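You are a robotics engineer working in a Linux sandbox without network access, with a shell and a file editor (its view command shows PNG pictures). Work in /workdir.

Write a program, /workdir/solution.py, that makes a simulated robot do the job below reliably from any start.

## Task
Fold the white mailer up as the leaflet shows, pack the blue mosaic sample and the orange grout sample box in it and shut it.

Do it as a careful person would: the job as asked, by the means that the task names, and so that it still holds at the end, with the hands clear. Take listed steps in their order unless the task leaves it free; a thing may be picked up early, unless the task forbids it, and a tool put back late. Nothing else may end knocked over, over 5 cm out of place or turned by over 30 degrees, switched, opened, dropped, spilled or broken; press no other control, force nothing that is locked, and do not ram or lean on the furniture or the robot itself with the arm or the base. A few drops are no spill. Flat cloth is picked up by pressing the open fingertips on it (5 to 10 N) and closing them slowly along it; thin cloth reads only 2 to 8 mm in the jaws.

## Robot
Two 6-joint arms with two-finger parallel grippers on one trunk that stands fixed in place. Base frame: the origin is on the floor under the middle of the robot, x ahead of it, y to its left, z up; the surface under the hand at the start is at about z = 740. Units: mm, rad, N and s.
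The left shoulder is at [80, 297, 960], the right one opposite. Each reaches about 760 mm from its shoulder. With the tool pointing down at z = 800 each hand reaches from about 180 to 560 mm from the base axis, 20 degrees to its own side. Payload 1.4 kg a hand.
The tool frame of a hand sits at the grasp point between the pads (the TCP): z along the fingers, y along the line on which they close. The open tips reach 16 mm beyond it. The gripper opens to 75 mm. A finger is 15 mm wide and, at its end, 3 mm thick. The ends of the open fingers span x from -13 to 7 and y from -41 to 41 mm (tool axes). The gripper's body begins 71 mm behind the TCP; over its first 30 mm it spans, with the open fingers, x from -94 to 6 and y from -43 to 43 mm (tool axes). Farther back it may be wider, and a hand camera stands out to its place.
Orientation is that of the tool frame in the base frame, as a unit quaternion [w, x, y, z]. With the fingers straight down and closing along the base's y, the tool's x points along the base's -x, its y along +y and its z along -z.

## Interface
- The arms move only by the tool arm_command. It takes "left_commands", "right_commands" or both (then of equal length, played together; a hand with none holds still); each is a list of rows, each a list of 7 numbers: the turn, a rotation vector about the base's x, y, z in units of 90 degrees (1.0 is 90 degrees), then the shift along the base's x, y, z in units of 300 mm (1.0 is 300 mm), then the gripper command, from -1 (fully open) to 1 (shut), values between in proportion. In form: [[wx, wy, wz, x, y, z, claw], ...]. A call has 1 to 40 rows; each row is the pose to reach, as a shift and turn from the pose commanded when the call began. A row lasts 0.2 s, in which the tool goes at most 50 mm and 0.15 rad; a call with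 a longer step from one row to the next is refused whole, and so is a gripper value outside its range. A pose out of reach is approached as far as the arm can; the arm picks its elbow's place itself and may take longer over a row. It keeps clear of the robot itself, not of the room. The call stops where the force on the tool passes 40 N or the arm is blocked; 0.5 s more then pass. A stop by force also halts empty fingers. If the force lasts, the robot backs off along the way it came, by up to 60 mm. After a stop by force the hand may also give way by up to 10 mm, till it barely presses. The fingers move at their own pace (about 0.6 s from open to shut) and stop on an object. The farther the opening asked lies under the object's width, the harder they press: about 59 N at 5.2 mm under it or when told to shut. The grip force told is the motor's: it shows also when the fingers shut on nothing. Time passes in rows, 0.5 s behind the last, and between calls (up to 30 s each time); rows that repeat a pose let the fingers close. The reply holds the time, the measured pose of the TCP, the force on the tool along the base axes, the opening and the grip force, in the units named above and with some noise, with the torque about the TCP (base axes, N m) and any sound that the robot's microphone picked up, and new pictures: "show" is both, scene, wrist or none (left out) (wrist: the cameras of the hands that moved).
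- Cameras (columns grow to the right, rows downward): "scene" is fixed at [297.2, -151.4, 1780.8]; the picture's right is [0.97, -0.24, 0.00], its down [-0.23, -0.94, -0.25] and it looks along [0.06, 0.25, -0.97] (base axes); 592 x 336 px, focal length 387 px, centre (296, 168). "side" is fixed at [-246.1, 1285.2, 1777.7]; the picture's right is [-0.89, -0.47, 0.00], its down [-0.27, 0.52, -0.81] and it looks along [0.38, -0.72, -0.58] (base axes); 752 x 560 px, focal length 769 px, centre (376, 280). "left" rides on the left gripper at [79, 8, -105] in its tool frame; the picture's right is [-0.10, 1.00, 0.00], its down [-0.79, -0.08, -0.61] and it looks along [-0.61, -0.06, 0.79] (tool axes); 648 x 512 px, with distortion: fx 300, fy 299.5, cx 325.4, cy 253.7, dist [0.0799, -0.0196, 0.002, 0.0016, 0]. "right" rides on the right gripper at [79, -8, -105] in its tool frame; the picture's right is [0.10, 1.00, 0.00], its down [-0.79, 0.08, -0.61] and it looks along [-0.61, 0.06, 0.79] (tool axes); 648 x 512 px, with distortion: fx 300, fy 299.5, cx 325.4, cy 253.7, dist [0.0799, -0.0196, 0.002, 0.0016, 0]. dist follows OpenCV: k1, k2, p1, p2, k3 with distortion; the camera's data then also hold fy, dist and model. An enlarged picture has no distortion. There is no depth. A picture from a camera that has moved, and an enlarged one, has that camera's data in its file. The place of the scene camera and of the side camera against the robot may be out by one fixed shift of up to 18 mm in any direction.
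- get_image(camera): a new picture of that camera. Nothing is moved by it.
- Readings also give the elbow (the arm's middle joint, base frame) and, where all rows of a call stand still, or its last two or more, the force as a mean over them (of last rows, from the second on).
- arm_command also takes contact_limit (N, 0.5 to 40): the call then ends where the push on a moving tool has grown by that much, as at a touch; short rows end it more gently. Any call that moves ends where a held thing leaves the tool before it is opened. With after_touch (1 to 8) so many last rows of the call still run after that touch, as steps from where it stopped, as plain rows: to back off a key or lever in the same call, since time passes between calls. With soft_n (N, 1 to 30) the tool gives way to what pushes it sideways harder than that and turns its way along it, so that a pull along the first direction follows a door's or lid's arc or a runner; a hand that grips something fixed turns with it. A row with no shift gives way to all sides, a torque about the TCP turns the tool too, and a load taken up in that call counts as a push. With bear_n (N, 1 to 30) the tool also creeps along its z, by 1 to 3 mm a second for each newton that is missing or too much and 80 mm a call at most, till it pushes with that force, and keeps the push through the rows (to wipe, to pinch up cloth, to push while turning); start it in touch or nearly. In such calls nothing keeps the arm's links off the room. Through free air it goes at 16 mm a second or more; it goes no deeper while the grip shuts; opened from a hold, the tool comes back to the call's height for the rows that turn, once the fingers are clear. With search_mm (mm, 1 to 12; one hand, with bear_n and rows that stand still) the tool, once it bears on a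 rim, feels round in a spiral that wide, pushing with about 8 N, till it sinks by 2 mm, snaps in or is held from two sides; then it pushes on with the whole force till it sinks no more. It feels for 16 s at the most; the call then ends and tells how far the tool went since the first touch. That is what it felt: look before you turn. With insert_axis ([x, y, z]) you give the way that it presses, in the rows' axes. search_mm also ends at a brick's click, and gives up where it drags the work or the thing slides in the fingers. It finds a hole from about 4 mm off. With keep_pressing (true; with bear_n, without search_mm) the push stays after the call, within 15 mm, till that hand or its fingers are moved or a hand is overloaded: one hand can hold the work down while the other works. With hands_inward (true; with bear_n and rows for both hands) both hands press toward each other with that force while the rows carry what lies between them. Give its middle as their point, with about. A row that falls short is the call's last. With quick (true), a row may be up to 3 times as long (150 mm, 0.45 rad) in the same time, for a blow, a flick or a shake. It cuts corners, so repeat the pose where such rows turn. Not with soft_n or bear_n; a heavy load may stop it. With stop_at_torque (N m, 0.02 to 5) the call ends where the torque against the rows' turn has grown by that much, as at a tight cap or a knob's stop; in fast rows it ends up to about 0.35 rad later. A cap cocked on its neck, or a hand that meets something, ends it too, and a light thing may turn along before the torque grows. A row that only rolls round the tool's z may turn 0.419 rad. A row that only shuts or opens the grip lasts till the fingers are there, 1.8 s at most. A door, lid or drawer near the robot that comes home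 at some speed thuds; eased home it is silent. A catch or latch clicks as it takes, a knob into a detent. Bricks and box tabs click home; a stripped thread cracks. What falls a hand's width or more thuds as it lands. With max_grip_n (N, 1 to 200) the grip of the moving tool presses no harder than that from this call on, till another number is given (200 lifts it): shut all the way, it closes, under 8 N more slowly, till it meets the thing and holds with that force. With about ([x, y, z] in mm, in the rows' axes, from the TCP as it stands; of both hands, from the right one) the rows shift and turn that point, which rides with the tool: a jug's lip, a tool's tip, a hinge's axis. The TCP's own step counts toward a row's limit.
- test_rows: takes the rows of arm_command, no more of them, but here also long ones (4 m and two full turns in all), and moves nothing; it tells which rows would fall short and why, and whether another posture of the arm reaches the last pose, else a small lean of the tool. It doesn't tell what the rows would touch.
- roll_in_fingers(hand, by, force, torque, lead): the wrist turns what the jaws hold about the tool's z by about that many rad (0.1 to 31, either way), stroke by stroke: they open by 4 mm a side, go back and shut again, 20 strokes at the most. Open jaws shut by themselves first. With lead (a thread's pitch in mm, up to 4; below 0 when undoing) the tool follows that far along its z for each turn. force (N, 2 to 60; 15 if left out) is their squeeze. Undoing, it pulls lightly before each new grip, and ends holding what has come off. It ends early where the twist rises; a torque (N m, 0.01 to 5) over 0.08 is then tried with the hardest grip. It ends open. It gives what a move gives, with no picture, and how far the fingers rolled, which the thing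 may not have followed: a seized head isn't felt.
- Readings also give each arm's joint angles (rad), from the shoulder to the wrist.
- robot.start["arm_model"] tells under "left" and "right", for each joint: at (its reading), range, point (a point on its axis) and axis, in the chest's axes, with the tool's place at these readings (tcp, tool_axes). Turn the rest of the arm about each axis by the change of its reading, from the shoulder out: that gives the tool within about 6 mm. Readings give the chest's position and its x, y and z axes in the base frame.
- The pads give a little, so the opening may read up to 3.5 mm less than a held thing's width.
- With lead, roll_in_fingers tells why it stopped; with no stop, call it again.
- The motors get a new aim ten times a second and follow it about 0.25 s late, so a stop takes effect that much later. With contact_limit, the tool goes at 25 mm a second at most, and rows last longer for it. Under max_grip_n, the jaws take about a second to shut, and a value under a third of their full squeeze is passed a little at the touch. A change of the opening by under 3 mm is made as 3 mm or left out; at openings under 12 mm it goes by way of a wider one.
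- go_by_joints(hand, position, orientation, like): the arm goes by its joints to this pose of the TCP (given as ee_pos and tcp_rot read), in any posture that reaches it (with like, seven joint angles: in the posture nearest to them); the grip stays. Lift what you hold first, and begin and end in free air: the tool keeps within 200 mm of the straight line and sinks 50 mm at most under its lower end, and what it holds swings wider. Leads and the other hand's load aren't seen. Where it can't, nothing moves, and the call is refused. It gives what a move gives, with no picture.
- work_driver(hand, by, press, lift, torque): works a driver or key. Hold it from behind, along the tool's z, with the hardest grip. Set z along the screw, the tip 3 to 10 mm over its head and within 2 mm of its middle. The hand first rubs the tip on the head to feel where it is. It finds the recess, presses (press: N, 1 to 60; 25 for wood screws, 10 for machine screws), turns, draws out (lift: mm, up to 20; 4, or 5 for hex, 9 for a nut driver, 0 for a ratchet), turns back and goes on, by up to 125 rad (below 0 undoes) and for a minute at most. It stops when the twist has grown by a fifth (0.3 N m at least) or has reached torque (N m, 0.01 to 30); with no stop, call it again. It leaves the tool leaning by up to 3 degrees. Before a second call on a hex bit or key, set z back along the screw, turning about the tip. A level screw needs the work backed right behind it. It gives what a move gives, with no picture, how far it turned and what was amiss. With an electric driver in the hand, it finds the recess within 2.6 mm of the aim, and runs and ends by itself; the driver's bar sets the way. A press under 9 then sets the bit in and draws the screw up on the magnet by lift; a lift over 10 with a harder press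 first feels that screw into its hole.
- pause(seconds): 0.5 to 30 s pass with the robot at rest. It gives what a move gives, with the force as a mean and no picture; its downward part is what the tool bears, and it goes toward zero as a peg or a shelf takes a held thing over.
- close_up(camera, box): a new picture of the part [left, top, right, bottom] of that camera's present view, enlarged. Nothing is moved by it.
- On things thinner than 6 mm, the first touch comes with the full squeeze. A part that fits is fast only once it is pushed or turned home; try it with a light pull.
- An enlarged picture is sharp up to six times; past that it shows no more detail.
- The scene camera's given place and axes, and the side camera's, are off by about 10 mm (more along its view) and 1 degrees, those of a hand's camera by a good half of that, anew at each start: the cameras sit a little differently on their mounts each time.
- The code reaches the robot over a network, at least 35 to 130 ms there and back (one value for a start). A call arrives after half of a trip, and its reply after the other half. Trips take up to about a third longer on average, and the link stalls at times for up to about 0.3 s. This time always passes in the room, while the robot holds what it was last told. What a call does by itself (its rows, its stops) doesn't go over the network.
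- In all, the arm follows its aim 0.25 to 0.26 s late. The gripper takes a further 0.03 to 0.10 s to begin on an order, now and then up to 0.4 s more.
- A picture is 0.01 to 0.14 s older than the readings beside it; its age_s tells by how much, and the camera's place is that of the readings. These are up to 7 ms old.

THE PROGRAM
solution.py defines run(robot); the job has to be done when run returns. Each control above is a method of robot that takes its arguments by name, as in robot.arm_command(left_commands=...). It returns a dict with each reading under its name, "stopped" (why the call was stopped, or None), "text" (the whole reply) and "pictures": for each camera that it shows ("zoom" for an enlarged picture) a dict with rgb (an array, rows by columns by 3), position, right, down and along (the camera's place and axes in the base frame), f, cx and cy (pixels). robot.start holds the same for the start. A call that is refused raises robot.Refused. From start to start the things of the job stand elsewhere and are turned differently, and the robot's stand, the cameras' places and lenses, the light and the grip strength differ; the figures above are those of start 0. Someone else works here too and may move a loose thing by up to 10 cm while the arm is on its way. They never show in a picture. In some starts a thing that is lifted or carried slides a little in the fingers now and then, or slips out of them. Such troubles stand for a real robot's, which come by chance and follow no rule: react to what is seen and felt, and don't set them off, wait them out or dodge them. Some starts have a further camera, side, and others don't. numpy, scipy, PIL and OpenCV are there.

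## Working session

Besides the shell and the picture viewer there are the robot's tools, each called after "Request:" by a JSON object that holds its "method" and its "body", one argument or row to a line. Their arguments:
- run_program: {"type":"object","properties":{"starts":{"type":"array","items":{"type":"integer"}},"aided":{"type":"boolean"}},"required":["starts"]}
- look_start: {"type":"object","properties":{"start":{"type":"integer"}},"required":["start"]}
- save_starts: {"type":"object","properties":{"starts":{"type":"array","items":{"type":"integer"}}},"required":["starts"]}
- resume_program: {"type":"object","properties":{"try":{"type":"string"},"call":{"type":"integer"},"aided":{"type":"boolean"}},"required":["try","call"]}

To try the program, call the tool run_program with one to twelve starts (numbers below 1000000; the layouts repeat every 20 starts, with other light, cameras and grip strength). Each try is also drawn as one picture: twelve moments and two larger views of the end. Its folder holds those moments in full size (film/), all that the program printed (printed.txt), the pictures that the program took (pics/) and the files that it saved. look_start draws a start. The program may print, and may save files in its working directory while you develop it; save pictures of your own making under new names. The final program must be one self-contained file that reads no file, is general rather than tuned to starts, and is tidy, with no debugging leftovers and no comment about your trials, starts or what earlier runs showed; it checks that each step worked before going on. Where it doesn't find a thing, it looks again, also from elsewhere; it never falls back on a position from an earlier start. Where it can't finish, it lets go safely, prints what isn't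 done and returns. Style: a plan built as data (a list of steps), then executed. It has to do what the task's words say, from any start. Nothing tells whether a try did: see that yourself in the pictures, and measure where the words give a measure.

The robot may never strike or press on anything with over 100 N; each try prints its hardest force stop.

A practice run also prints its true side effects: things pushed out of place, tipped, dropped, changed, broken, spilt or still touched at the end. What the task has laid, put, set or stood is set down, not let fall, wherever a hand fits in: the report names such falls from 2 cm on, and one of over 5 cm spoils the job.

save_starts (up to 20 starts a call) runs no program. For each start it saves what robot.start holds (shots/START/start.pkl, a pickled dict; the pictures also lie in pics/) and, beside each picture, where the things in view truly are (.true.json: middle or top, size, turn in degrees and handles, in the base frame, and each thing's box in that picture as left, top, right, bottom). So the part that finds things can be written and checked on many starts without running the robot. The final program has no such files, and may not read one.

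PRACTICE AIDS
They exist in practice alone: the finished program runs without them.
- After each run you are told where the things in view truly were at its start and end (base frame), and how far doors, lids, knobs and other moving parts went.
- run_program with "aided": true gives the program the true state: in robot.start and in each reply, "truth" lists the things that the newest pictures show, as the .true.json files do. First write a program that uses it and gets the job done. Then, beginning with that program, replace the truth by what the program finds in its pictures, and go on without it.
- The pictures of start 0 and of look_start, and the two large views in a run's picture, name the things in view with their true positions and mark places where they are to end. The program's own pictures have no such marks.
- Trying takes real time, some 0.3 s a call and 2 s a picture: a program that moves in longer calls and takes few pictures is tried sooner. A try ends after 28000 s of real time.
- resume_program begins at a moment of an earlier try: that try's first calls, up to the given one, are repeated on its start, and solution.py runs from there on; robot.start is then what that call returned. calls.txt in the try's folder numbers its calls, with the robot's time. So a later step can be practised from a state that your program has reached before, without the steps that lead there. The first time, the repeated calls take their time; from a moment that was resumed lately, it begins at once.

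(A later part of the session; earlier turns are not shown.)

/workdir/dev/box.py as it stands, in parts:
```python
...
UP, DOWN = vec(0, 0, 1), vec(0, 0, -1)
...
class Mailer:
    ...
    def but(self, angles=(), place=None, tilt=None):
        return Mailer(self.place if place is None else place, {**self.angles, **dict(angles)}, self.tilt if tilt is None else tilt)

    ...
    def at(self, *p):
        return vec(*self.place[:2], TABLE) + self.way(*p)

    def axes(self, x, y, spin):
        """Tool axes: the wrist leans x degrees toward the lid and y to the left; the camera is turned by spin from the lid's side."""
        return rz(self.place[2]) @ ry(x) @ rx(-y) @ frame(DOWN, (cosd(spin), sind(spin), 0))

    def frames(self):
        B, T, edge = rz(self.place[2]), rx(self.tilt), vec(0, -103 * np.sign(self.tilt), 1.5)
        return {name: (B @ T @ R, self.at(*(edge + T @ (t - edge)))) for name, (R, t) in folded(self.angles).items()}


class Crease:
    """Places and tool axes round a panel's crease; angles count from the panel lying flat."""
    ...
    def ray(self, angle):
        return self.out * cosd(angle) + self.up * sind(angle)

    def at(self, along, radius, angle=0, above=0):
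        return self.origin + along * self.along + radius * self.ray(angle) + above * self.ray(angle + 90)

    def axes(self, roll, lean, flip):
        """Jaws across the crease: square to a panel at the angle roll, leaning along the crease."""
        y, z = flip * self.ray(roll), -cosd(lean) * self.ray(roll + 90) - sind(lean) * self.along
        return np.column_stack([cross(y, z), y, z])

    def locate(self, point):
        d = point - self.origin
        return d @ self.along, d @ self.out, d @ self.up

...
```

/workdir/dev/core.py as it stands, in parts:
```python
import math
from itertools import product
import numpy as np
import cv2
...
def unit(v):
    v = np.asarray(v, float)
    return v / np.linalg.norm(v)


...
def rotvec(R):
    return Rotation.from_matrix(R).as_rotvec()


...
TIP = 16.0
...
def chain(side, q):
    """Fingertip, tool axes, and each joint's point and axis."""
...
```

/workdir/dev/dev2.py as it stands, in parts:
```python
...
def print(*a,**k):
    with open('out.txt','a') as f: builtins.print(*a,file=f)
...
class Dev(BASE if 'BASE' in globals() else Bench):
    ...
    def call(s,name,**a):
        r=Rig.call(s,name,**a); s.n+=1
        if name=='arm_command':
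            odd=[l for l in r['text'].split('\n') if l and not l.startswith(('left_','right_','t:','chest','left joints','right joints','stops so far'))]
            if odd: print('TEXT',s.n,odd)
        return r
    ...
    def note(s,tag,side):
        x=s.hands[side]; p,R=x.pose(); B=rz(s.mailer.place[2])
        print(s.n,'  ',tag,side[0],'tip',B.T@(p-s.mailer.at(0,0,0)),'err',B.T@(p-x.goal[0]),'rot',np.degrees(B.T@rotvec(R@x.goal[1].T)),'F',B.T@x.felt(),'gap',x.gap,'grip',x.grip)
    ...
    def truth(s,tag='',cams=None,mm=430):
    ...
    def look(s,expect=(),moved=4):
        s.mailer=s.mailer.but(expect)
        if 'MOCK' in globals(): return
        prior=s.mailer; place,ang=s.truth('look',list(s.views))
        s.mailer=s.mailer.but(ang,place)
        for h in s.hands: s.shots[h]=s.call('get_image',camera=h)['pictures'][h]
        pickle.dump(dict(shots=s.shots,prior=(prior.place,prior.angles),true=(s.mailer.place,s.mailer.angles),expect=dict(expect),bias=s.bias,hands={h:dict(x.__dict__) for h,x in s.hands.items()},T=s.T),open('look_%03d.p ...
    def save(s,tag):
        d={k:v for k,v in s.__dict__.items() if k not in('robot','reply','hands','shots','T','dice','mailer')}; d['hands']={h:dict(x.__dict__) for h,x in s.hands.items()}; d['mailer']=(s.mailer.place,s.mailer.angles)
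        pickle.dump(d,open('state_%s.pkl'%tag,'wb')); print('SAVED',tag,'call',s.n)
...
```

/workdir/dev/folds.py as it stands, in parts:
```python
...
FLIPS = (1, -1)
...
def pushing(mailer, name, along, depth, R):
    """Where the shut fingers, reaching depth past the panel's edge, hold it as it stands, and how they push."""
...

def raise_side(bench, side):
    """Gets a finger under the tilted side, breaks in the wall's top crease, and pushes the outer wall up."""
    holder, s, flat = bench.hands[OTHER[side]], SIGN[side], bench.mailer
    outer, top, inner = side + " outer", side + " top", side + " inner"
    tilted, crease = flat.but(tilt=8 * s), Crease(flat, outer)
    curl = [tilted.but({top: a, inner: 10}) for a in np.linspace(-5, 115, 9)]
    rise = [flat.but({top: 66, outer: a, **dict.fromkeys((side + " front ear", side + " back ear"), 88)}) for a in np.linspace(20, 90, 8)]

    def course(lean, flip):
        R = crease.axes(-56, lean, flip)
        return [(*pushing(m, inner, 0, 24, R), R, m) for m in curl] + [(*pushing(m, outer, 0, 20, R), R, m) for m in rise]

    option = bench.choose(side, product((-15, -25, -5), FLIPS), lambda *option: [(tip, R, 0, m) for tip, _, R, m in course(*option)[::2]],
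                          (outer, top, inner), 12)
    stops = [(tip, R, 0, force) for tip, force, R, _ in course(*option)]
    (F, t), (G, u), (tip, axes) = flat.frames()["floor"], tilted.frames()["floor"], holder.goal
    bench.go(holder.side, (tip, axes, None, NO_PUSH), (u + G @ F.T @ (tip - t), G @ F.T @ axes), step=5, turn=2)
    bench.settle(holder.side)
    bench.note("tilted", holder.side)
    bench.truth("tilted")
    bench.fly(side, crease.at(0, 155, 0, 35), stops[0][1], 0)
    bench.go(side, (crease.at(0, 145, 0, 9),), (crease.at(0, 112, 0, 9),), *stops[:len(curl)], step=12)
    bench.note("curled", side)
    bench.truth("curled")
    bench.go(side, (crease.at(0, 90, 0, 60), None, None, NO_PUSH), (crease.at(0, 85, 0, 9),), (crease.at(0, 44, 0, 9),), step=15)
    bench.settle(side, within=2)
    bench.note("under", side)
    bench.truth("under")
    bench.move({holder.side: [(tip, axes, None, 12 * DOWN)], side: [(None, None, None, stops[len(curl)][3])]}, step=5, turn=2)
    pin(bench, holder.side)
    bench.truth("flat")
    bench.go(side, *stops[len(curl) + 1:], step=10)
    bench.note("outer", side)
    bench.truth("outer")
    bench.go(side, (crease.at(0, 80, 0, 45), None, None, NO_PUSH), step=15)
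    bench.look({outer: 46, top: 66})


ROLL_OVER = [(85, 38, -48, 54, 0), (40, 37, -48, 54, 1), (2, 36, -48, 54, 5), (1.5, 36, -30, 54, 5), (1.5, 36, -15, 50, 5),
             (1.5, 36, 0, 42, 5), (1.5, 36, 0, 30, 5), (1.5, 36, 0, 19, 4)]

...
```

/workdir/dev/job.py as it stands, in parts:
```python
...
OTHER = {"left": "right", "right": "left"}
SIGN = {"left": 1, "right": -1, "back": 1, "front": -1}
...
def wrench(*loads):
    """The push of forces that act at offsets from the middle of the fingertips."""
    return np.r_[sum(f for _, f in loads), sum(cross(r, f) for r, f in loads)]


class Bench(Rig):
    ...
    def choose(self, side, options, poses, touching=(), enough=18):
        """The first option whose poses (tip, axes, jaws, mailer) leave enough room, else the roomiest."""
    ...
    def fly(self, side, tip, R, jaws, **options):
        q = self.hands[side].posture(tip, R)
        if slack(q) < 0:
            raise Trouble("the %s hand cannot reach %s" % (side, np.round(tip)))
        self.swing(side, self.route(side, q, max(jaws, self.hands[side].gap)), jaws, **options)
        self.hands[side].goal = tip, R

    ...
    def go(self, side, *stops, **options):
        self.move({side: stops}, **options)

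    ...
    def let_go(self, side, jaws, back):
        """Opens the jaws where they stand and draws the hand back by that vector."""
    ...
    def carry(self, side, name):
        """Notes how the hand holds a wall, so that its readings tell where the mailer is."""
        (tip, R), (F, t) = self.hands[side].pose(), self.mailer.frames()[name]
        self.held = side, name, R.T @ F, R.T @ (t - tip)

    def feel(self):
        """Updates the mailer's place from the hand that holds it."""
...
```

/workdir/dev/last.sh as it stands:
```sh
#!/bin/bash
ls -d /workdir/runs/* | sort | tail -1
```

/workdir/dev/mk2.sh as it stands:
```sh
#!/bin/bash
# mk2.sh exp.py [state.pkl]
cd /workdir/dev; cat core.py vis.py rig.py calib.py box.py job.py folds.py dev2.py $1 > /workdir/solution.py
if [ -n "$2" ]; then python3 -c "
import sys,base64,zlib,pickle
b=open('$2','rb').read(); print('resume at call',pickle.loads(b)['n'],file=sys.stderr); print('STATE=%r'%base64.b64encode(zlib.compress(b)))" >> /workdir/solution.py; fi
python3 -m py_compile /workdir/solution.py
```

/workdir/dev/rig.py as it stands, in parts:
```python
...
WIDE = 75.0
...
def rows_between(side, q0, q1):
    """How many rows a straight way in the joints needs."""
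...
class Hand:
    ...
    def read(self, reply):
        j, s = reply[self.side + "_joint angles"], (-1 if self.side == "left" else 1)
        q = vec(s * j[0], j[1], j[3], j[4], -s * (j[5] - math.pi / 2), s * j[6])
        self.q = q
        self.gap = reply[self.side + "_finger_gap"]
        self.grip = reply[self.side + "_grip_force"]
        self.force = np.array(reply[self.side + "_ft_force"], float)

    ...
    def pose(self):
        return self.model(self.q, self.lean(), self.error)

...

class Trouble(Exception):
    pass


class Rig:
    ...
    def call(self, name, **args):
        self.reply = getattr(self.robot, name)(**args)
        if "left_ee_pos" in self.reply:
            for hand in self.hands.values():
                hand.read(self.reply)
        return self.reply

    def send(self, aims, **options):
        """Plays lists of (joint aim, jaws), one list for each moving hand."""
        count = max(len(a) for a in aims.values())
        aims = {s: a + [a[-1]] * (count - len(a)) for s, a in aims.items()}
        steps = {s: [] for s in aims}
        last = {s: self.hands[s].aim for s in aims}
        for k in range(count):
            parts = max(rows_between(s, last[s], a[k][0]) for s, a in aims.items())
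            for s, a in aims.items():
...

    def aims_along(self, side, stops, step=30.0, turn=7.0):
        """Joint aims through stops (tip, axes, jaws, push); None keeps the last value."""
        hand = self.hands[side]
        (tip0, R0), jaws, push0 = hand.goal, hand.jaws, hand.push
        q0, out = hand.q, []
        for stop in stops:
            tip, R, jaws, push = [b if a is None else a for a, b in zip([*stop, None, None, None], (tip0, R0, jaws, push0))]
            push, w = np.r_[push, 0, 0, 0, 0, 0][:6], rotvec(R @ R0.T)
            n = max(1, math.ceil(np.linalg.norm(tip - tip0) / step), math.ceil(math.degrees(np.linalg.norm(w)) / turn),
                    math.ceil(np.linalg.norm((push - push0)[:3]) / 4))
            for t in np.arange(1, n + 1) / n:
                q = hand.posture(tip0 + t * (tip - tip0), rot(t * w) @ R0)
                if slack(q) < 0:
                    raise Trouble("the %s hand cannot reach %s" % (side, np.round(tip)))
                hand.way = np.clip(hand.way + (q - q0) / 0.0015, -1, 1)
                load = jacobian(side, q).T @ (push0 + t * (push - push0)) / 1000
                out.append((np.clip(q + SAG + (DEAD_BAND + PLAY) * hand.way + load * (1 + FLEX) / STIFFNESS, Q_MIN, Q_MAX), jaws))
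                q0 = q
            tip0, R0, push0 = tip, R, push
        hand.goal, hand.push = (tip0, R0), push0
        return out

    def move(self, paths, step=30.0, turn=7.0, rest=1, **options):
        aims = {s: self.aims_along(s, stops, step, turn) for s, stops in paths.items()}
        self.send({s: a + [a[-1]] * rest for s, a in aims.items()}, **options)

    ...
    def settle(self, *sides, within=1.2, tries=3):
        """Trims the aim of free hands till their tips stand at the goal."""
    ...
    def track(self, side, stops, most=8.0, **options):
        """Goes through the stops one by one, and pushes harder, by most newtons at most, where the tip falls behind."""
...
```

View /tmp/a.png

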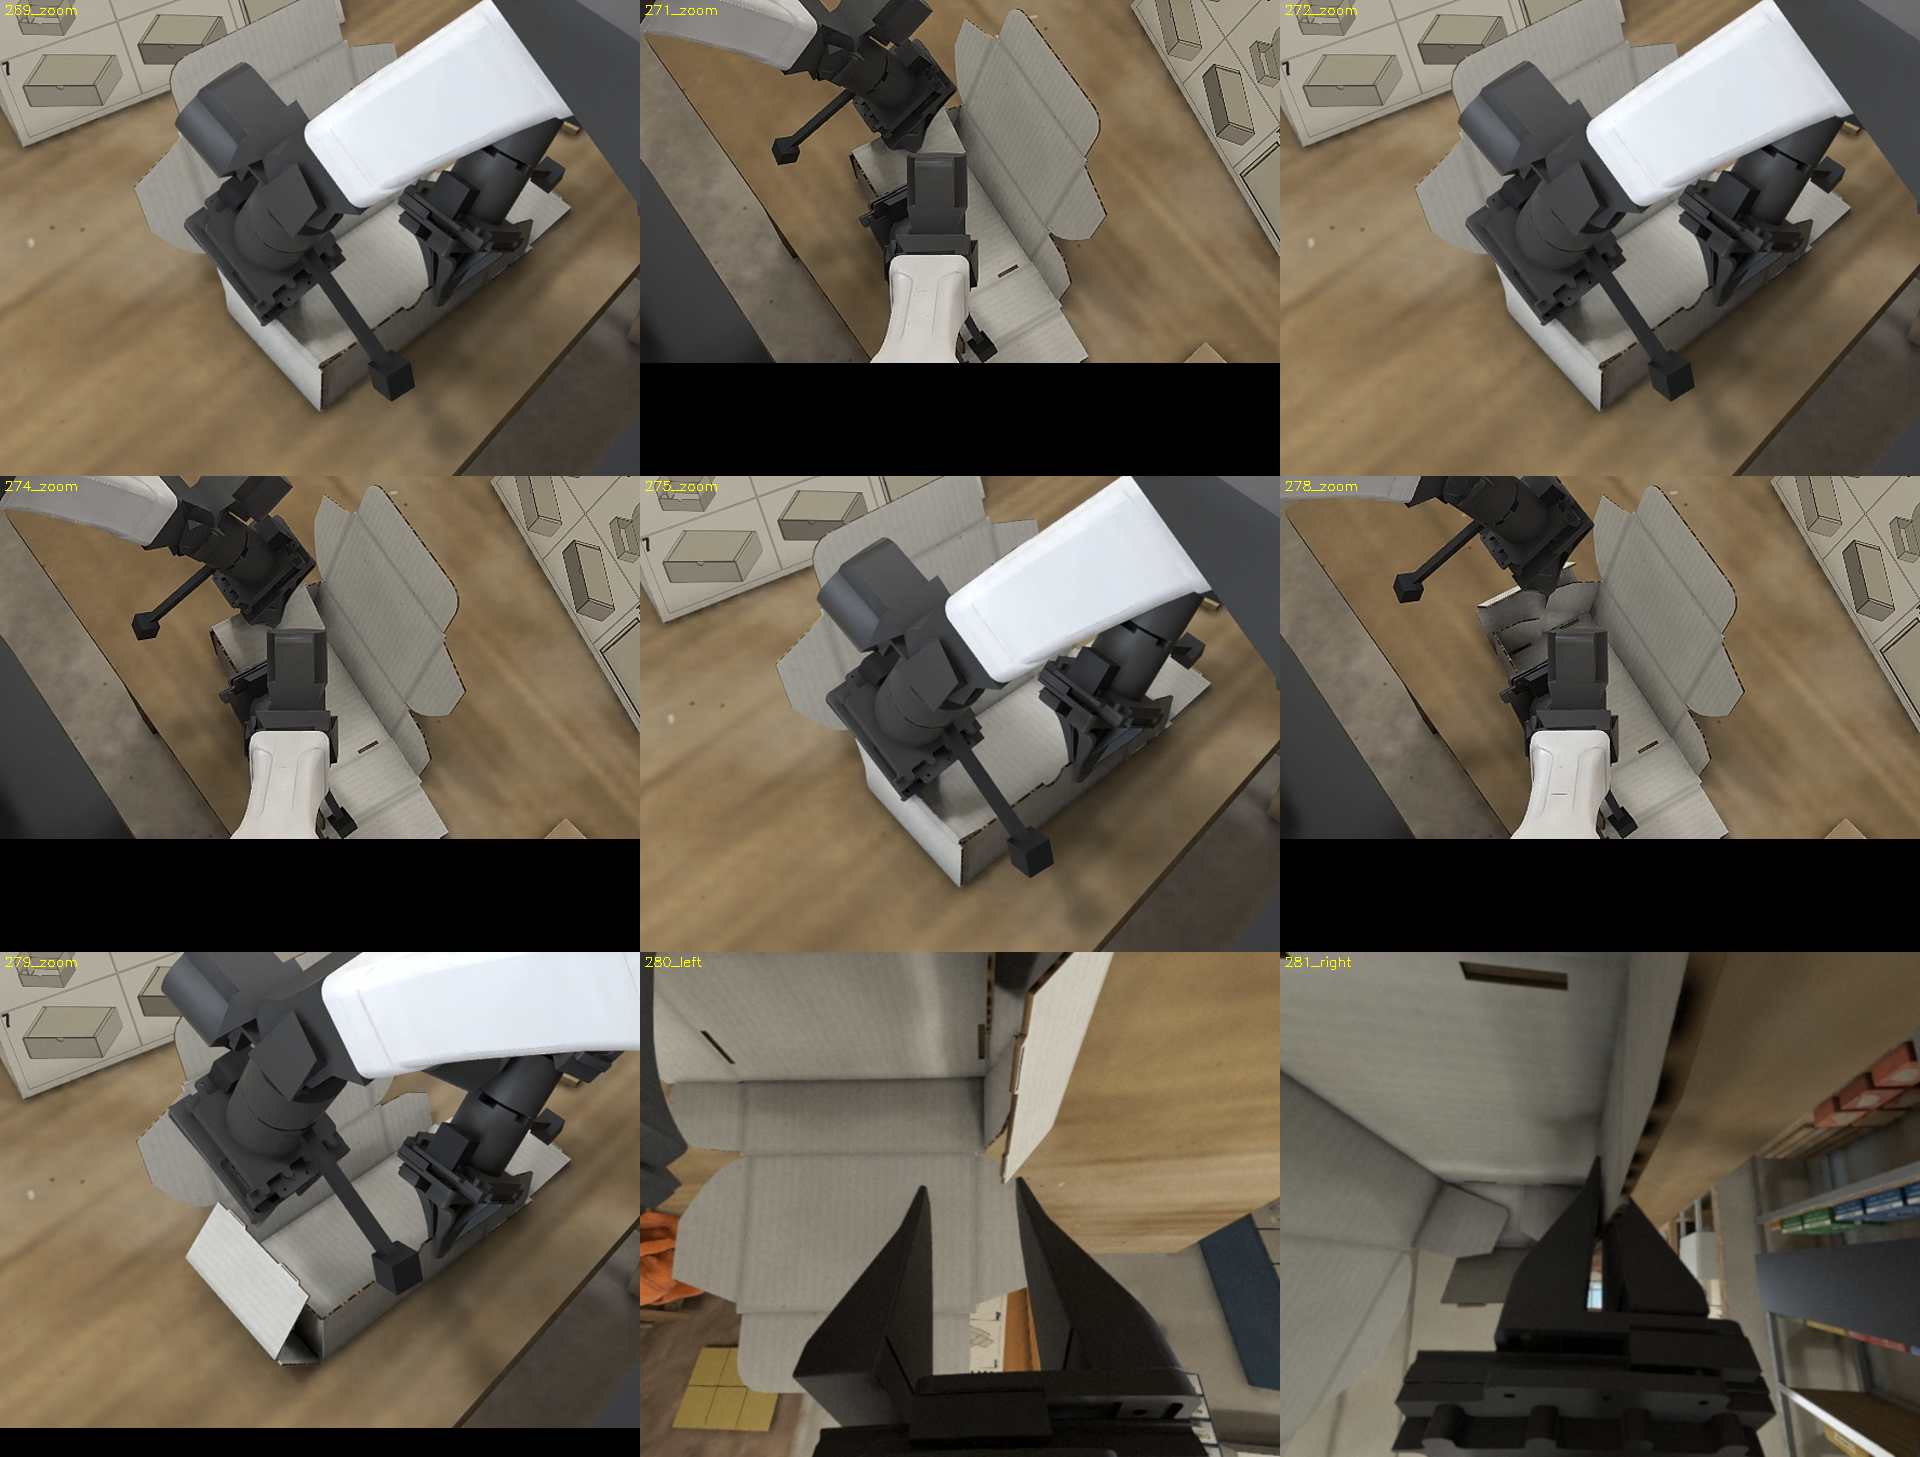

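```bash
cd /workdir/dev
python3 - <<'E'
s=open('folds.py').read()
s=s[:s.index('def raise_side')]
s+='''def raise_side(bench, side):
    """Gets the fingers under the tilted side and sweeps it up; the leaning front wall lets its ear slide up the side."""
    holder, s = OTHER[side], SIGN[side]
    outer, top, inner = side + " outer", side + " top", side + " inner"
    ears = dict.fromkeys((side + " front ear", side + " back ear"), 88)

    def course(lean, flip):
        R = Crease(bench.mailer, outer).axes(-56, lean, flip)
        for a in np.arange(10, 91, 10):
            mailer = bench.mailer.but({outer: a, **ears})
            depth = np.interp(a, (30, 70), (22, 50))
            tip, force = pushing(mailer, inner, 0, depth, R)
            yield tip, R, unit(force) * np.interp(a, (10, 40, 60, 90), (130, 260, 200, 170)) / (131 - depth), mailer

    flat = bench.feel().but({"front": 70})
    bench.go(holder, bench.holding(bench.mailer), bench.holding(flat.but(tilt=8 * s)), step=5, turn=2)
    bench.settle(holder)
    crease = Crease(bench.feel(), outer)
    option = bench.choose(side, product((-20, -28, -10), FLIPS), lambda *option: [(tip, R, 0, m) for tip, R, _, m in list(course(*option))[::2]],
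                          (outer, top, inner), 12)
    bench.mailer = bench.mailer.but(tilt=8 * s)
    bench.fly(side, crease.at(0, 155, 0, 35), crease.axes(-56, *option), 0)
    bench.go(side, (crease.at(0, 145, 0, 9),), (crease.at(0, 112, 0, 9),), step=12, rest=0)
    flat = bench.mailer = bench.mailer.but(tilt=0)
    bench.move({holder: [bench.holding(flat), bench.holding(flat, 12)], side: [(None, None, None, UP)]}, step=5, turn=2)
    bench.feel()
    bench.truth("flat", ["scene"])
    bench.track(side, [(tip, R, 0, force) for tip, R, force, _ in course(*option)], 4, step=12)
    bench.truth("outer", ["scene"])
    bench.go(holder, bench.holding(bench.feel().but({"front": 87}), 12), step=5, turn=3)
    bench.mailer = bench.feel().but({outer: 90, **ears})


ROLL_OVER = [(38, 37, -48, 54, 1, 0), (20, 37, -48, 54, 3, 1), (2, 36, -48, 54, 5, 3), (1.5, 36, -30, 54, 5, 4), (1.5, 36, -15, 50, 5, 4),
             (1.5, 36, 0, 42, 4, 4), (1.5, 36, 0, 30, 3, 3), (1.5, 36, 0, 19, 2, 2)]


def roll_side(bench, side):
    """One finger holds the outer wall upright while the other rolls the inner wall over the ears till its tabs click in."""
    hand, (outer, top, inner) = bench.hands[side], [side + " " + name for name in ("outer", "top", "inner")]
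    crease, parts = Crease(bench.mailer, outer), (outer, top, inner, side + " front ear", side + " back ear")
    done = bench.mailer.but(dict.fromkeys(parts, 90))

    def stop(out, up, roll, gap, inward, down, lean, flip):
        return crease.at(0, out, 0, up) - crease.ray(roll) * gap / 2, crease.axes(roll, lean, flip), gap, down * DOWN - inward * crease.out

    option = bench.choose(side, product((-24, -30, -18), FLIPS), lambda *option: [(*stop(*key, *option)[:3], done) for key in ROLL_OVER], parts, 12)
    for key in ROLL_OVER:
        crease = Crease(bench.feel(), outer)
        bench.go(side, stop(*key, *option), step=10, turn=4, rest=0)
        bench.note("roll %d %d" % key[2:4], side)
        bench.truth("roll", ["scene"])
    bench.go(side, (crease.at(0, -3.5, 0, 36), None, 0, 3 * DOWN), step=5, rest=4, max_grip_n=15)
    bench.note("closed", side)
    bench.truth("closed")
    bench.mailer = done
'''
open('folds.py','w').write(s)
s=open('job.py').read()
s+='''
    def holding(self, mailer, press=0.0):
        """The holding hand's stop for that state of the mailer, bearing on the wall's foot with press."""
        _, name, F0, t0 = self.held
        (F, t), crease = mailer.frames()[name], Crease(mailer, name)
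        R = F @ F0.T
        tip = t - R @ t0
        return tip, R, None, wrench((crease.at(crease.locate(tip)[0], 0) - tip, press * DOWN))
'''
open('job.py','w').write(s)
E
cat > x2.py <<'E'
def exp(g):
    g.carry('right','front'); raise_side(g,'left'); g.save('h')
    roll_side(g,'left'); g.save('i')
    g.go('left',(None,None,None,18*DOWN),rest=3); g.note('drag','left'); g.truth()
    g.go('left',(None,None,0,18*DOWN),rest=3,max_grip_n=45); g.note('hard','left'); g.truth()
    g.let_go('left',40,UP*80); g.look()
E
./mk2.sh x2.py ../runs/045_start3/state_g.pkl; python3 dry2.py -v 3 | cut -c1-100| tail -40
```

```text
   choose left 15 ('table', (-20, 1))
carry('right','front'); raise_side(g,'left'); g.save('h')
                              ~~~~~~~~~~^^^^^^^^^^
  File "/workdir/solution.py", line 1041, in raise_side
    bench.fly(side, crease.at(0, 155, 0, 35), crease.axes(-56, *option), 0)
    ~~~~~~~~~^^^^^^^^^^^^^^^^^^^^^^^^^^^^^^^^^^^^^^^^^^^^^^^^^^^^^^^^^^^^^^
  File "/workdir/solution.py", line 755, in fly
    raise Trouble("the %s hand cannot reach %s" % (side, np.round(tip)))
solution.Trouble: the left hand cannot reach [409. 493. 776.]

resume at call 173
```

```bash
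cd /workdir/dev; python3 - <<'E'
s=open('folds.py').read()
s=s.replace('''    option = bench.choose(side, product((-20, -28, -10), FLIPS), lambda *option: [(tip, R, 0, m) for tip, R, _, m in list(course(*option))[::2]],
                          (outer, top, inner), 12)
''','''    option = bench.choose(side, product((-25, -32, -15), FLIPS), lambda *option: [(tip, R, 0, m) for tip, R, _, m in list(course(*option))[::2]]
                          + [(crease.at(0, 155, 0, 35), crease.axes(-56, *option), 0, bench.mailer)], (outer, top, inner), 12)
''')
open('folds.py','w').write(s)
E
./mk2.sh x2.py ../runs/045_start3/state_g.pkl; python3 dry2.py -v 3 | cut -c1-100| tail -40
```

```text
   choose left 10 ('reach', (-25, 1))
178    track [ 0.  0. -0.] l tip [ -0.  218.3   5.8] err [-0. -0.  0.] rot [-0.  0.  0.] F [-0.1 -0.
179    track [ 0.  0. -0.] l tip [ -0.  212.3  27.5] err [-0. -0.  0.] rot [-0.  0.  0.] F [-0.1 -0.
180    track [ 0.  0. -0.] l tip [ -0.  202.5  47.8] err [-0. -0.  0.] rot [-0.  0.  0.] F [-0.1 -0.
181    track [ 0.  0. -0.] l tip [ -0.  185.6  61.4] err [-0. -0.  0.] rot [-0.  0.  0.] F [-0.1 -0.
182    track [ 0.  0. -0.] l tip [ -0.  166.9  71.5] err [-0. -0.  0.] rot [-0.  0.  0.] F [-0.1 -0.
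183    track [ 0.  0. -0.] l tip [ -0.  150.5  75.4] err [-0. -0.  0.] rot [-0.  0.  0.] F [-0.1 -0.
184    track [ 0.1  0.  -0. ] l tip [ -0.1 134.6  75.9] err [-0.1 -0.   0. ] rot [-0.  0.  0.] F [-0
185    track [ 0.1  0.  -0. ] l tip [ -0.1 121.1  80.3] err [-0.1 -0.   0. ] rot [-0.  0.  0.] F [-0
186    track [ 0.1  0.  -0. ] l tip [ -0.1 107.   82.2] err [-0.1 -0.   0. ] rot [-0.  0. -0.] F [-0
SAVED h call 187
   choose left 26 ('other arm', (-24, 1))
188    roll -48 54 l tip [ -0.1 122.9  58.6] err [-0.1 -0.   0. ] rot [-0.  0. -0.] F [-0.1 -0.1 -0.
189    roll -48 54 l tip [ -0.1 104.9  58.6] err [-0.1 -0.   0. ] rot [-0.  0. -0.] F [-0.1 -0.  -0.
190    roll -48 54 l tip [-0.1 86.9 57.6] err [-0.1 -0.   0. ] rot [-0.  0. -0.] F [-0.1 -0.  -0.1] 
191    roll -30 54 l tip [-0.1 81.1 51. ] err [-0.1 -0.1 -0. ] rot [-0.  0. -0.] F [-0.1 -0.  -0.2] 
192    roll -15 50 l tip [-0.2 80.3 43.9] err [-0.2 -0.  -0. ] rot [-0.  0. -0.] F [ 0.  -0.  -0.4] 
193    roll 0 42 l tip [-0.2 83.5 37.4] err [-0.2 -0.  -0.1] rot [-0.  0. -0.] F [ 0.1  0.  -0.5] ga
194    roll 0 30 l tip [-0.2 89.5 37.4] err [-0.2 -0.  -0.1] rot [-0.  0. -0.] F [ 0.1  0.  -0.5] ga
195    roll 0 19 l tip [-0.2 95.  37.4] err [-0.2 -0.  -0.1] rot [-0.  0. -0.] F [ 0.1  0.  -0.5] ga
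196    closed l tip [-0.2 99.5 37.4] err [-0.2 -0.  -0.1] rot [-0.  0. -0.] F [ 0.1  0.  -0.5] gap 9
SAVED i call 196
197    drag l tip [-0.2 99.5 37.4] err [-0.2 -0.  -0.1] rot [-0.  0. -0.] F [ 0.1  0.  -0.5] gap 0 g
198    hard l tip [-0.2 99.5 37.4] err [-0.2 -0.  -0.1] rot [-0.  0. -0.] F [ 0.1  0.  -0.5] gap 0 g
resume at call 173
```

```bash
cd /workdir/dev; sed -i 's/for a in np.arange(10, 91, 10):/for a in np.arange(20, 91, 10):/' folds.py; ./mk2.sh x2.py ../runs/045_start3/state_g.pkl
```

```text
resume at call 173
```

Request:
{"method": "resume_program", "body": {
  "try": "045_start3",
  "call": 173,
  "aided": true
}}

```text
start 3: the program ran to its end; ended at 306 s after 27 calls; force stops 0; side effects: sample mailer front is still touched; sample mailer left side is still touched; sample mailer left inner is still touched; picture: runs/047_start3/film.png
truly, at the start (base frame, mm): white mailer middle [397.0, 145.0, 741.0], turned -91.0 degrees; blue mosaic sample middle [439.0, -185.0, 760.0], turned -83.0 degrees; white mailer inside top [401.0, 145.0, 743.0], turned -91.0 degrees; orange grout sample box middle [528.0, -176.0, 761.0], turned -88.0 degrees; white mailer front wall middle [302.0, 147.0, 741.0], turned to 0.0 degrees (shut 90.0, open 0.0); white mailer left front ear middle [305.0, 275.0, 741.0], turned to -0.0 degrees (shut 90.0, open 0.0); white mailer left outer wall middle [400.0, 280.0, 741.0], turned to 0.0 degrees (shut 90.0, open 0.0); white mailer left wall top middle [400.0, 314.0, 741.0], turned to 0.0 degrees (shut 90.0, open 0.0); white mailer back wall middle [493.0, 143.0, 741.0], turned to -0.0 degrees (shut 90.0, open 0.0); white mailer left back ear middle [494.0, 271.0, 741.0], turned to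 0.0 degrees (shut 90.0, open 0.0); white mailer right front ear middle [300.0, 18.0, 741.0], turned to -0.0 degrees (shut 90.0, open 0.0); white mailer left inner wall middle [401.0, 349.0, 741.0], turned to 0.0 degrees (shut 90.0, open 0.0); white mailer right outer wall middle [394.0, 10.0, 741.0], turned to 0.0 degrees (shut 90.0, open 0.0); blue work shorts middle [514.0, -368.0, 772.0], its own corners (two of the hem, then the upper outer ends) [[554.0, -320.0, 741.0], [444.0, -340.0, 741.0], [427.0, -317.0, 766.0], [557.0, -277.0, 745.0]], the middle of its top edge [429.0, -360.0, 785.0], 20% lying open; white mailer right wall top middle [393.0, -25.0, 741.0], turned to 0.0 degrees (shut 90.0, open 0.0); white mailer right back ear middle [489.0, 14.0, 741.0], turned to 0.0 degrees (shut 90.0, open 0.0)
truly, at the end (base frame, mm): white mailer middle [412.0, 229.0, 742.0], turned -93.0 degrees; blue mosaic sample middle [439.0, -185.0, 760.0], turned -83.0 degrees; white mailer inside top [416.0, 229.0, 743.0], turned -93.0 degrees; orange grout sample box middle [528.0, -176.0, 761.0], turned -88.0 degrees; white mailer left wall top middle [418.0, 331.0, 808.0], turned to 16.9 degrees (shut 90.0, open 0.0); white mailer left inner wall middle [417.0, 300.0, 805.0], turned to 83.4 degrees (shut 90.0, open 0.0); white mailer left outer wall middle [419.0, 332.0, 773.0], turned to 90.2 degrees (shut 90.0, open 0.0); white mailer front wall middle [347.0, 233.0, 773.0], turned to 87.4 degrees (shut 90.0, open 0.0); white mailer left front ear middle [382.0, 331.0, 773.0], turned to 89.8 degrees (shut 90.0, open 0.0); white mailer left back ear middle [467.0, 325.0, 780.0], turned to 91.9 degrees (shut 90.0, open 0.0); white mailer right front ear middle [340.0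, 105.0, 772.0], turned to 1.4 degrees (shut 90.0, open 0.0); white mailer right outer wall middle [404.0, 95.0, 742.0], turned to 0.6 degrees (shut 90.0, open 0.0); white mailer back wall middle [488.0, 225.0, 771.0], turned to 67.5 degrees (shut 90.0, open 0.0); white mailer left lid wing middle [531.0, 338.0, 859.0], turned to 0.1 degrees (shut 90.0, open 0.0); white mailer lid middle [524.0, 223.0, 857.0], turned to 0.1 degrees (shut 90.0, open 0.0); white mailer right wall top middle [402.0, 60.0, 742.0], turned to 1.2 degrees (shut 90.0, open 0.0)
truly, parts that move: white mailer front wall turns from 90 (shut) to 0 (open) degrees: 0 at the start, 0 to 91.7 on the way, 87.4 at the end; white mailer left front ear turns from 90 (shut) to 0 (open) degrees: -0 at the start, -0 to 90.3 on the way, 89.8 at the end; white mailer left outer wall turns from 90 (shut) to 0 (open) degrees: 0 at the start, 0 to 90.5 on the way, 90.2 at the end; white mailer left wall top turns from 90 (shut) to 0 (open) degrees: 0 at the start, 0 to 42.8 on the way, 16.9 at the end; white mailer back wall turns from 90 (shut) to 0 (open) degrees: -0 at the start, -0 to 75.1 on the way, 67.5 at the end; white mailer left back ear turns from 90 (shut) to 0 (open) degrees: 0 at the start, 0 to 97.7 on the way, 91.9 at the end; white mailer right front ear turns from 90 (shut) to 0 (open) degrees: -0 at the start, -0 to 1.7 on the way, 1.4 at the end; white mailer left inner wall turns from 90 (shut) to 0 (open) degrees: 0 at the start, 0 to 83.5 on the way, 83.4 at the end
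```

```bash
cd /workdir; cat $(dev/last.sh)/out.txt | sed 's/off (array(.*]), / /' | cut -c1-170
```

```text
   choose left 32 ('table', (-32, 1))
181 t=0 flat box [410.5 238.4  -1. ]  742.0, 0) B=75 F=68 LBE=63 LFE=63 LI=5 LO=10 LT=6
182    track [-0.1  0.4 -0.4] l tip [  0.6 210.6  29.1] err [ 0.6 -2.3  2.5] rot [-0.8  0.4  0.3] F [-0.4 -1.1  0.7] gap 0.0 grip 42.0
183    track [-0.1  0.2 -0.7] l tip [  0.7 203.9  48.2] err [0.7 0.9 1.2] rot [-0.3 -0.3  0.3] F [ 0.7 -1.7  0.3] gap 0.0 grip 41.7
184    track [ 0.  -0.3 -1.6] l tip [  1.  187.2  64.8] err [1.  1.1 3.9] rot [-0.3 -0.5  0.5] F [ 0.8 -2.9  0.1] gap 0.0 grip 42.5
185    track [-0.1  0.2 -1.1] l tip [ -0.5 165.3  70. ] err [-0.5 -1.8 -1.4] rot [-0.4 -0.  -0.3] F [ 0.8 -2.5 -0. ] gap 0.0 grip 42.2
186    track [-0.2  0.4 -0.6] l tip [ -0.4 150.7  73. ] err [-0.4 -0.  -2.2] rot [0.2 0.2 0.1] F [ 0.1 -2.5 -0.1] gap 0.0 grip 42.3
187    track [-0.3  0.6 -0.5] l tip [  0.  134.1  75.7] err [ 0.  -0.9 -0.1] rot [-0.3  0.3 -0.2] F [ 0.9 -2.2  0.2] gap 0.0 grip 41.9
188    track [-0.5  0.9 -0.1] l tip [ -0.2 121.3  78.7] err [-0.2 -0.3 -1.5] rot [-0.   0.2  0.2] F [-0.2 -2.2 -0.8] gap 0.0 grip 41.6
189    track [-0.2  0.6 -0.1] l tip [ -1.1 108.1  81.5] err [-1.1  0.6 -0.8] rot [0.1 0.4 0.2] F [ 0.4 -2.4 -1.2] gap 0.0 grip 42.2
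190 t=0 outer box [410.5 238.4  -1. ]  742.0, 0) B=67 F=68 LBE=89 LFE=89 LI=3 LO=88 LT=4
SAVED h call 191
   choose left 27 ('other arm', (-24, 1))
192    roll -48 54 l tip [  1.7 125.8  59.5] err [1.7 2.9 0.9] rot [ 0.1 -0.4  0.4] F [-0.1 -2.9 -2.4] gap 54.1 grip 0.0
193 t=0 roll box [410.5 238.4  -1.1]  741.0, 0) B=67 F=87 LBE=90 LFE=90 LI=3 LO=90 LT=4
194    roll -48 54 l tip [  7.9 121.6  59.1] err [ 7.9 16.7  0.5] rot [ 2.4 -2.5  1.4] F [ 0.9 -8.4 -5.4] gap 53.8 grip 0.0
195 t=0 roll box [411.5 237.4  -1.5]  741.0, 0) B=67 F=87 LBE=92 LFE=90 LI=5 LO=90 LT=14
196    roll -48 54 l tip [ 11.6 106.7  61.5] err [11.6 19.7  4. ] rot [ 2.6 -3.3  1.8] F [  1.3 -11.4  -7.9] gap 53.8 grip 0.0
197 t=0 roll box [412.5 235.4  -2.1]  741.0, 0) B=67 F=87 LBE=98 LFE=90 LI=13 LO=90 LT=43
198    roll -30 54 l tip [ 8.1 81.5 58.6] err [8.1 0.4 7.6] rot [-1.  -2.1 -0.1] F [ 1.  -6.3 -9.2] gap 54.2 grip 0.8
199 t=0 roll box [412.5 235.4  -2.1]  741.0, 0) B=67 F=87 LBE=94 LFE=90 LI=67 LO=90 LT=27
TEXT 200 ['stopped in row 3 (left hand): the held thing left the tool; the commanded pose is now the measured one']
)
    ~~~~~~~~~^^^^^^^^^^^^^^^^^^^^^^^^^^
  File "solution.py", line 314, in move
    self.send({s: a + [a[-1]] * rest for s, a in aims.items()}, **options)
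    ~~~~~~~~~^^^^^^^^^^^^^^^^^^^^^^^^^^^^^^^^^^^^^^^^^^^^^^^^^^^^^^^^^^^^^
  File "solution.py", line 288, in send
    raise Trouble("the arm was stopped: " + str(reply["stopped"] or reply["text"]))
<run_path>.Trouble: the arm was stopped: stopped in row 3 (left hand): the held thing left the tool; the commanded pose is now the measured one
```

```bash
cd /workdir/dev; python3 - <<'E'
s=open('rig.py').read()
a=s.index('    def send(self'); b=s.index('    def aims_along')
s=s[:a]+'''    def send(self, aims, tries=5, **options):
        """Plays lists of (joint aim, jaws), one list for each moving hand; card that slides off a finger does not end them."""
        count = max(len(a) for a in aims.values())
        aims = {s: a + [a[-1]] * (count - len(a)) for s, a in aims.items()}
        steps = {s: [] for s in aims}
        last = {s: self.hands[s].aim for s in aims}
        for k in range(count):
            parts = max(rows_between(s, last[s], a[k][0]) for s, a in aims.items())
            for s, a in aims.items():
                steps[s] += [(last[s] + (a[k][0] - last[s]) * (i + 1) / parts, a[k][1]) for i in range(parts)]
                last[s] = a[k][0]
        total = len(next(iter(steps.values())))
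        for first in range(0, total, 40):
            args = {s + "_commands": self.hands[s].rows(a[first:first + 40]) for s, a in steps.items()}
            reply = self.call("arm_command", **args, **(options if first + 40 >= total else {}))
            halted = reply["stopped"] or ("short" in reply["text"] and reply["text"])
            for s, a in steps.items():
                hand = self.hands[s]
                hand.aim, hand.jaws = a[first:first + 40][-1]
                if halted:
                    hand.aim = hand.q.copy()
            if halted and "left the tool" in halted and tries:
                row = re.search(r"row (\\d+)", reply["text"])
                done = min(first + int(row[1]) - 1, total - 1) if row else first
                return self.send({s: a[done:] for s, a in steps.items()}, tries - 1, **options)
            if halted:
                for s in steps:
                    self.hands[s].goal, self.hands[s].push = self.hands[s].pose(), np.zeros(6)
                raise Trouble("the arm was stopped: " + halted)

'''+s[b:]
s=s.replace('''

class Trouble''','''
    def rows(self, aims):
        """Rows of an arm command for a list of (joint aim, jaws)."""
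        (p0, R0, _, _), rows = chain(self.side, self.aim), []
        for q, jaws in aims:
            p, R, _, _ = chain(self.side, q)
            shift = p - p0 - TIP * (R - R0)[:, 2]
            rows.append(np.r_[rotvec(R @ R0.T) / (math.pi / 2), shift / 300, np.clip(1 - 2 * jaws / WIDE, -1, 1)].tolist())
        return rows


class Trouble''')
open('rig.py','w').write(s)
s=open('core.py').read().replace('import math\n','import math\nimport re\n'); open('core.py','w').write(s)
s=open('dev2.py').read().replace("if odd: print('TEXT',s.n,odd)","if odd: print('TEXT',s.n,odd,r['stopped'],r['left_ft_force'],r['right_ft_force'])"); open('dev2.py','w').write(s)
E
cat > x2.py <<'E'
def exp(g):
    roll_side(g,'left'); g.save('i')
    g.go('left',(None,None,None,18*DOWN),rest=3); g.note('drag','left'); g.truth()
    g.go('left',(None,None,0,18*DOWN),rest=3,max_grip_n=45); g.note('hard','left'); g.truth()
    g.let_go('left',40,UP*80); g.look()
E
./mk2.sh x2.py ../runs/047_start3/state_h.pkl; cat > o.sh <<'E'
#!/bin/bash
cd /workdir; cat $(dev/last.sh)/out.txt | sed 's/off (array(.*]), / /' | cut -c1-${1:-190}
E
chmod +x o.sh
```

```text
resume at call 191
```

Request:
{"method": "resume_program", "body": {
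  "try": "047_start3",
  "call": 191,
  "aided": true
}}

```text
start 3: the program ran to its end; ended at 319 s after 31 calls; force stops 0; side effects: sample mailer front is still touched; picture: runs/048_start3/film.png
truly, at the start (base frame, mm): white mailer middle [397.0, 145.0, 741.0], turned -91.0 degrees; blue mosaic sample middle [439.0, -185.0, 760.0], turned -83.0 degrees; white mailer inside top [401.0, 145.0, 743.0], turned -91.0 degrees; orange grout sample box middle [528.0, -176.0, 761.0], turned -88.0 degrees; white mailer front wall middle [302.0, 147.0, 741.0], turned to 0.0 degrees (shut 90.0, open 0.0); white mailer left front ear middle [305.0, 275.0, 741.0], turned to -0.0 degrees (shut 90.0, open 0.0); white mailer left outer wall middle [400.0, 280.0, 741.0], turned to 0.0 degrees (shut 90.0, open 0.0); white mailer left wall top middle [400.0, 314.0, 741.0], turned to 0.0 degrees (shut 90.0, open 0.0); white mailer back wall middle [493.0, 143.0, 741.0], turned to -0.0 degrees (shut 90.0, open 0.0); white mailer left back ear middle [494.0, 271.0, 741.0], turned to 0.0 degrees (shut 90.0, open 0.0); white mailer right front ear middle [300.0, 18.0, 741.0], turned to -0.0 degrees (shut 90.0, open 0.0); white mailer left inner wall middle [401.0, 349.0, 741.0], turned to 0.0 degrees (shut 90.0, open 0.0); white mailer right outer wall middle [394.0, 10.0, 741.0], turned to 0.0 degrees (shut 90.0, open 0.0); blue work shorts middle [514.0, -368.0, 772.0], its own corners (two of the hem, then the upper outer ends) [[554.0, -320.0, 741.0], [444.0, -340.0, 741.0], [427.0, -317.0, 766.0], [557.0, -277.0, 745.0]], the middle of its top edge [429.0, -360.0, 785.0], 20% lying open; white mailer right wall top middle [393.0, -25.0,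 741.0], turned to 0.0 degrees (shut 90.0, open 0.0); white mailer right back ear middle [489.0, 14.0, 741.0], turned to 0.0 degrees (shut 90.0, open 0.0)
truly, at the end (base frame, mm): white mailer middle [412.0, 230.0, 741.0], turned -93.0 degrees; blue mosaic sample middle [439.0, -185.0, 760.0], turned -83.0 degrees; white mailer inside top [416.0, 230.0, 743.0], turned -93.0 degrees; orange grout sample box middle [528.0, -176.0, 761.0], turned -88.0 degrees; white mailer front wall middle [346.0, 234.0, 773.0], turned to 87.5 degrees (shut 90.0, open 0.0); white mailer left inner wall middle [419.0, 358.0, 820.0], turned to 60.6 degrees (shut 90.0, open 0.0); white mailer right front ear middle [340.0, 105.0, 772.0], turned to 1.4 degrees (shut 90.0, open 0.0); white mailer left wall top middle [420.0, 376.0, 792.0], turned to 18.4 degrees (shut 90.0, open 0.0); white mailer left lid wing middle [524.0, 339.0, 861.0], turned to 0.1 degrees (shut 90.0, open 0.0); white mailer right outer wall middle [404.0, 95.0, 742.0], turned to 0.6 degrees (shut 90.0, open 0.0); white mailer left front ear middle [381.0, 334.0, 773.0], turned to 84.8 degrees (shut 90.0, open 0.0); white mailer left back ear middle [466.0, 336.0, 779.0], turned to 71.3 degrees (shut 90.0, open 0.0); white mailer left outer wall middle [419.0, 354.0, 765.0], turned to 49.0 degrees (shut 90.0, open 0.0); white mailer lid middle [517.0, 224.0, 860.0], turned to 0.1 degrees (shut 90.0, open 0.0); white mailer back wall middle [486.0, 226.0, 771.0], turned to 70.8 degrees (shut 90.0, open 0.0); white mailer right wall top middle [402.0, 60.0, 742.0], turned to 1.2 degrees (shut 90.0, open 0.0)
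truly, parts that move: white mailer front wall turns from 90 (shut) to 0 (open) degrees: 0 at the start, 0 to 91.7 on the way, 87.5 at the end; white mailer left front ear turns from 90 (shut) to 0 (open) degrees: -0 at the start, -0 to 90.3 on the way, 84.8 at the end; white mailer left outer wall turns from 90 (shut) to 0 (open) degrees: 0 at the start, 0 to 90.5 on the way, 49 at the end; white mailer left wall top turns from 90 (shut) to 0 (open) degrees: 0 at the start, 0 to 42.9 on the way, 18.4 at the end; white mailer back wall turns from 90 (shut) to 0 (open) degrees: -0 at the start, -0 to 75.1 on the way, 70.8 at the end; white mailer left back ear turns from 90 (shut) to 0 (open) degrees: 0 at the start, 0 to 97.6 on the way, 71.3 at the end; white mailer right front ear turns from 90 (shut) to 0 (open) degrees: -0 at the start, -0 to 1.7 on the way, 1.4 at the end; white mailer left inner wall turns from 90 (shut) to 0 (open) degrees: 0 at the start, 0 to 105.5 on the way, 60.6 at the end
```

```bash
/workdir/dev/o.sh 260
```

```text
   choose left 27 ('other arm', (-24, 1))
192    roll -48 54 l tip [  1.7 125.8  59.5] err [1.7 2.9 0.9] rot [ 0.1 -0.4  0.4] F [-0.1 -2.9 -2.4] gap 54.1 grip 0.0
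193 t=0 roll box [410.5 238.4  -1.1]  741.0, 0) B=67 F=87 LBE=90 LFE=90 LI=3 LO=90 LT=4
194    roll -48 54 l tip [  7.9 121.1  59.3] err [ 7.9 16.2  0.7] rot [ 2.1 -2.3  1.4] F [ 1.  -8.4 -5.6] gap 53.8 grip 0.0
195 t=0 roll box [410.5 238.4  -1.2]  741.0, 0) B=67 F=87 LBE=92 LFE=90 LI=7 LO=90 LT=15
196    roll -48 54 l tip [ 11.3 107.4  61.4] err [11.3 20.5  3.8] rot [ 2.9 -3.5  1.7] F [  1.5 -11.6  -8. ] gap 53.8 grip 0.1
197 t=0 roll box [411.5 235.4  -1.8]  741.0, 0) B=67 F=87 LBE=98 LFE=90 LI=12 LO=90 LT=43
198    roll -30 54 l tip [ 9.4 80.9 58.1] err [ 9.4 -0.2  7.1] rot [-0.8 -2.5  0.2] F [-0.  -5.6 -8. ] gap 54.2 grip 1.0
199 t=0 roll box [411.5 235.4  -1.9]  741.0, 0) B=67 F=87 LBE=94 LFE=90 LI=69 LO=90 LT=26
200    roll -15 50 l tip [ 7.1 80.4 58.9] err [ 7.1  0.1 15. ] rot [-1.7 -2.2  0.9] F [  4.   -6.6 -15.7] gap 49.0 grip 1.7
201 t=0 roll box [411.5 235.4  -1.8]  741.0, 0) B=68 F=87 LBE=92 LFE=90 LI=86 LO=90 LT=16
202    roll 0 42 l tip [ 7.9 81.6 62.9] err [ 7.9 -1.9 25.4] rot [-2.2 -2.7  0.4] F [  7.3  -3.  -20.7] gap 43.8 grip 10.9
203 t=0 roll box [412.5 235.4  -1.9]  741.0, 0) B=68 F=87 LBE=91 LFE=90 LI=96 LO=90 LT=9
204    roll 0 30 l tip [ 7.  84.  62.6] err [ 7.  -5.5 25.1] rot [-2.9 -2.5  1. ] F [  8.6  -0.7 -24. ] gap 39.5 grip 34.0
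205 t=0 roll box [412.5 235.4  -2. ]  741.0, 0) B=68 F=87 LBE=90 LFE=90 LI=101 LO=90 LT=5
206    roll 0 19 l tip [ 6.5 86.  62.3] err [ 6.5 -9.  24.8] rot [-3.8 -2.1  1.5] F [  8.8   0.9 -23.5] gap 36.2 grip 39.2
207 t=0 roll box [412.5 235.4  -1.9]  741.0, 0) B=68 F=87 LBE=90 LFE=90 LI=103 LO=90 LT=5
208    closed l tip [ 5.8 88.  62.6] err [  5.8 -11.5  25.1] rot [-4.5 -2.1  1.7] F [  8.9   3.1 -25.2] gap 34.7 grip 18.8
210 t=0 closed box [412.5 235.4  -2. ]  741.0, 0) B=69 F=87 LBE=90 LFE=90 LI=102 LO=90 LT=7
SAVED i call 210
211    drag l tip [ 6.  84.9 57.2] err [  3.9 -12.5  19.7] rot [-3.9 -1.4  0.6] F [  6.8   1.9 -35.3] gap 34.4 grip 16.7
213 t=0  box [412.5 235.4  -2. ]  741.0, 0) B=70 F=87 LBE=90 LFE=90 LI=102 LO=90 LT=9
214    hard l tip [ 6.1 85.6 56.7] err [  4.1 -11.9  19.2] rot [-4.  -1.4  0.5] F [  6.3   2.2 -34.2] gap 31.2 grip 42.6
216 t=0  box [412.5 235.4  -2.1]  741.0, 0) B=70 F=87 LBE=90 LFE=90 LI=105 LO=90 LT=7
220 t=0 look box [412.5 235.4  -2.1]  741.0, 0) B=71 F=88 LBE=71 LFE=85 LI=61 LO=49 LT=18
```

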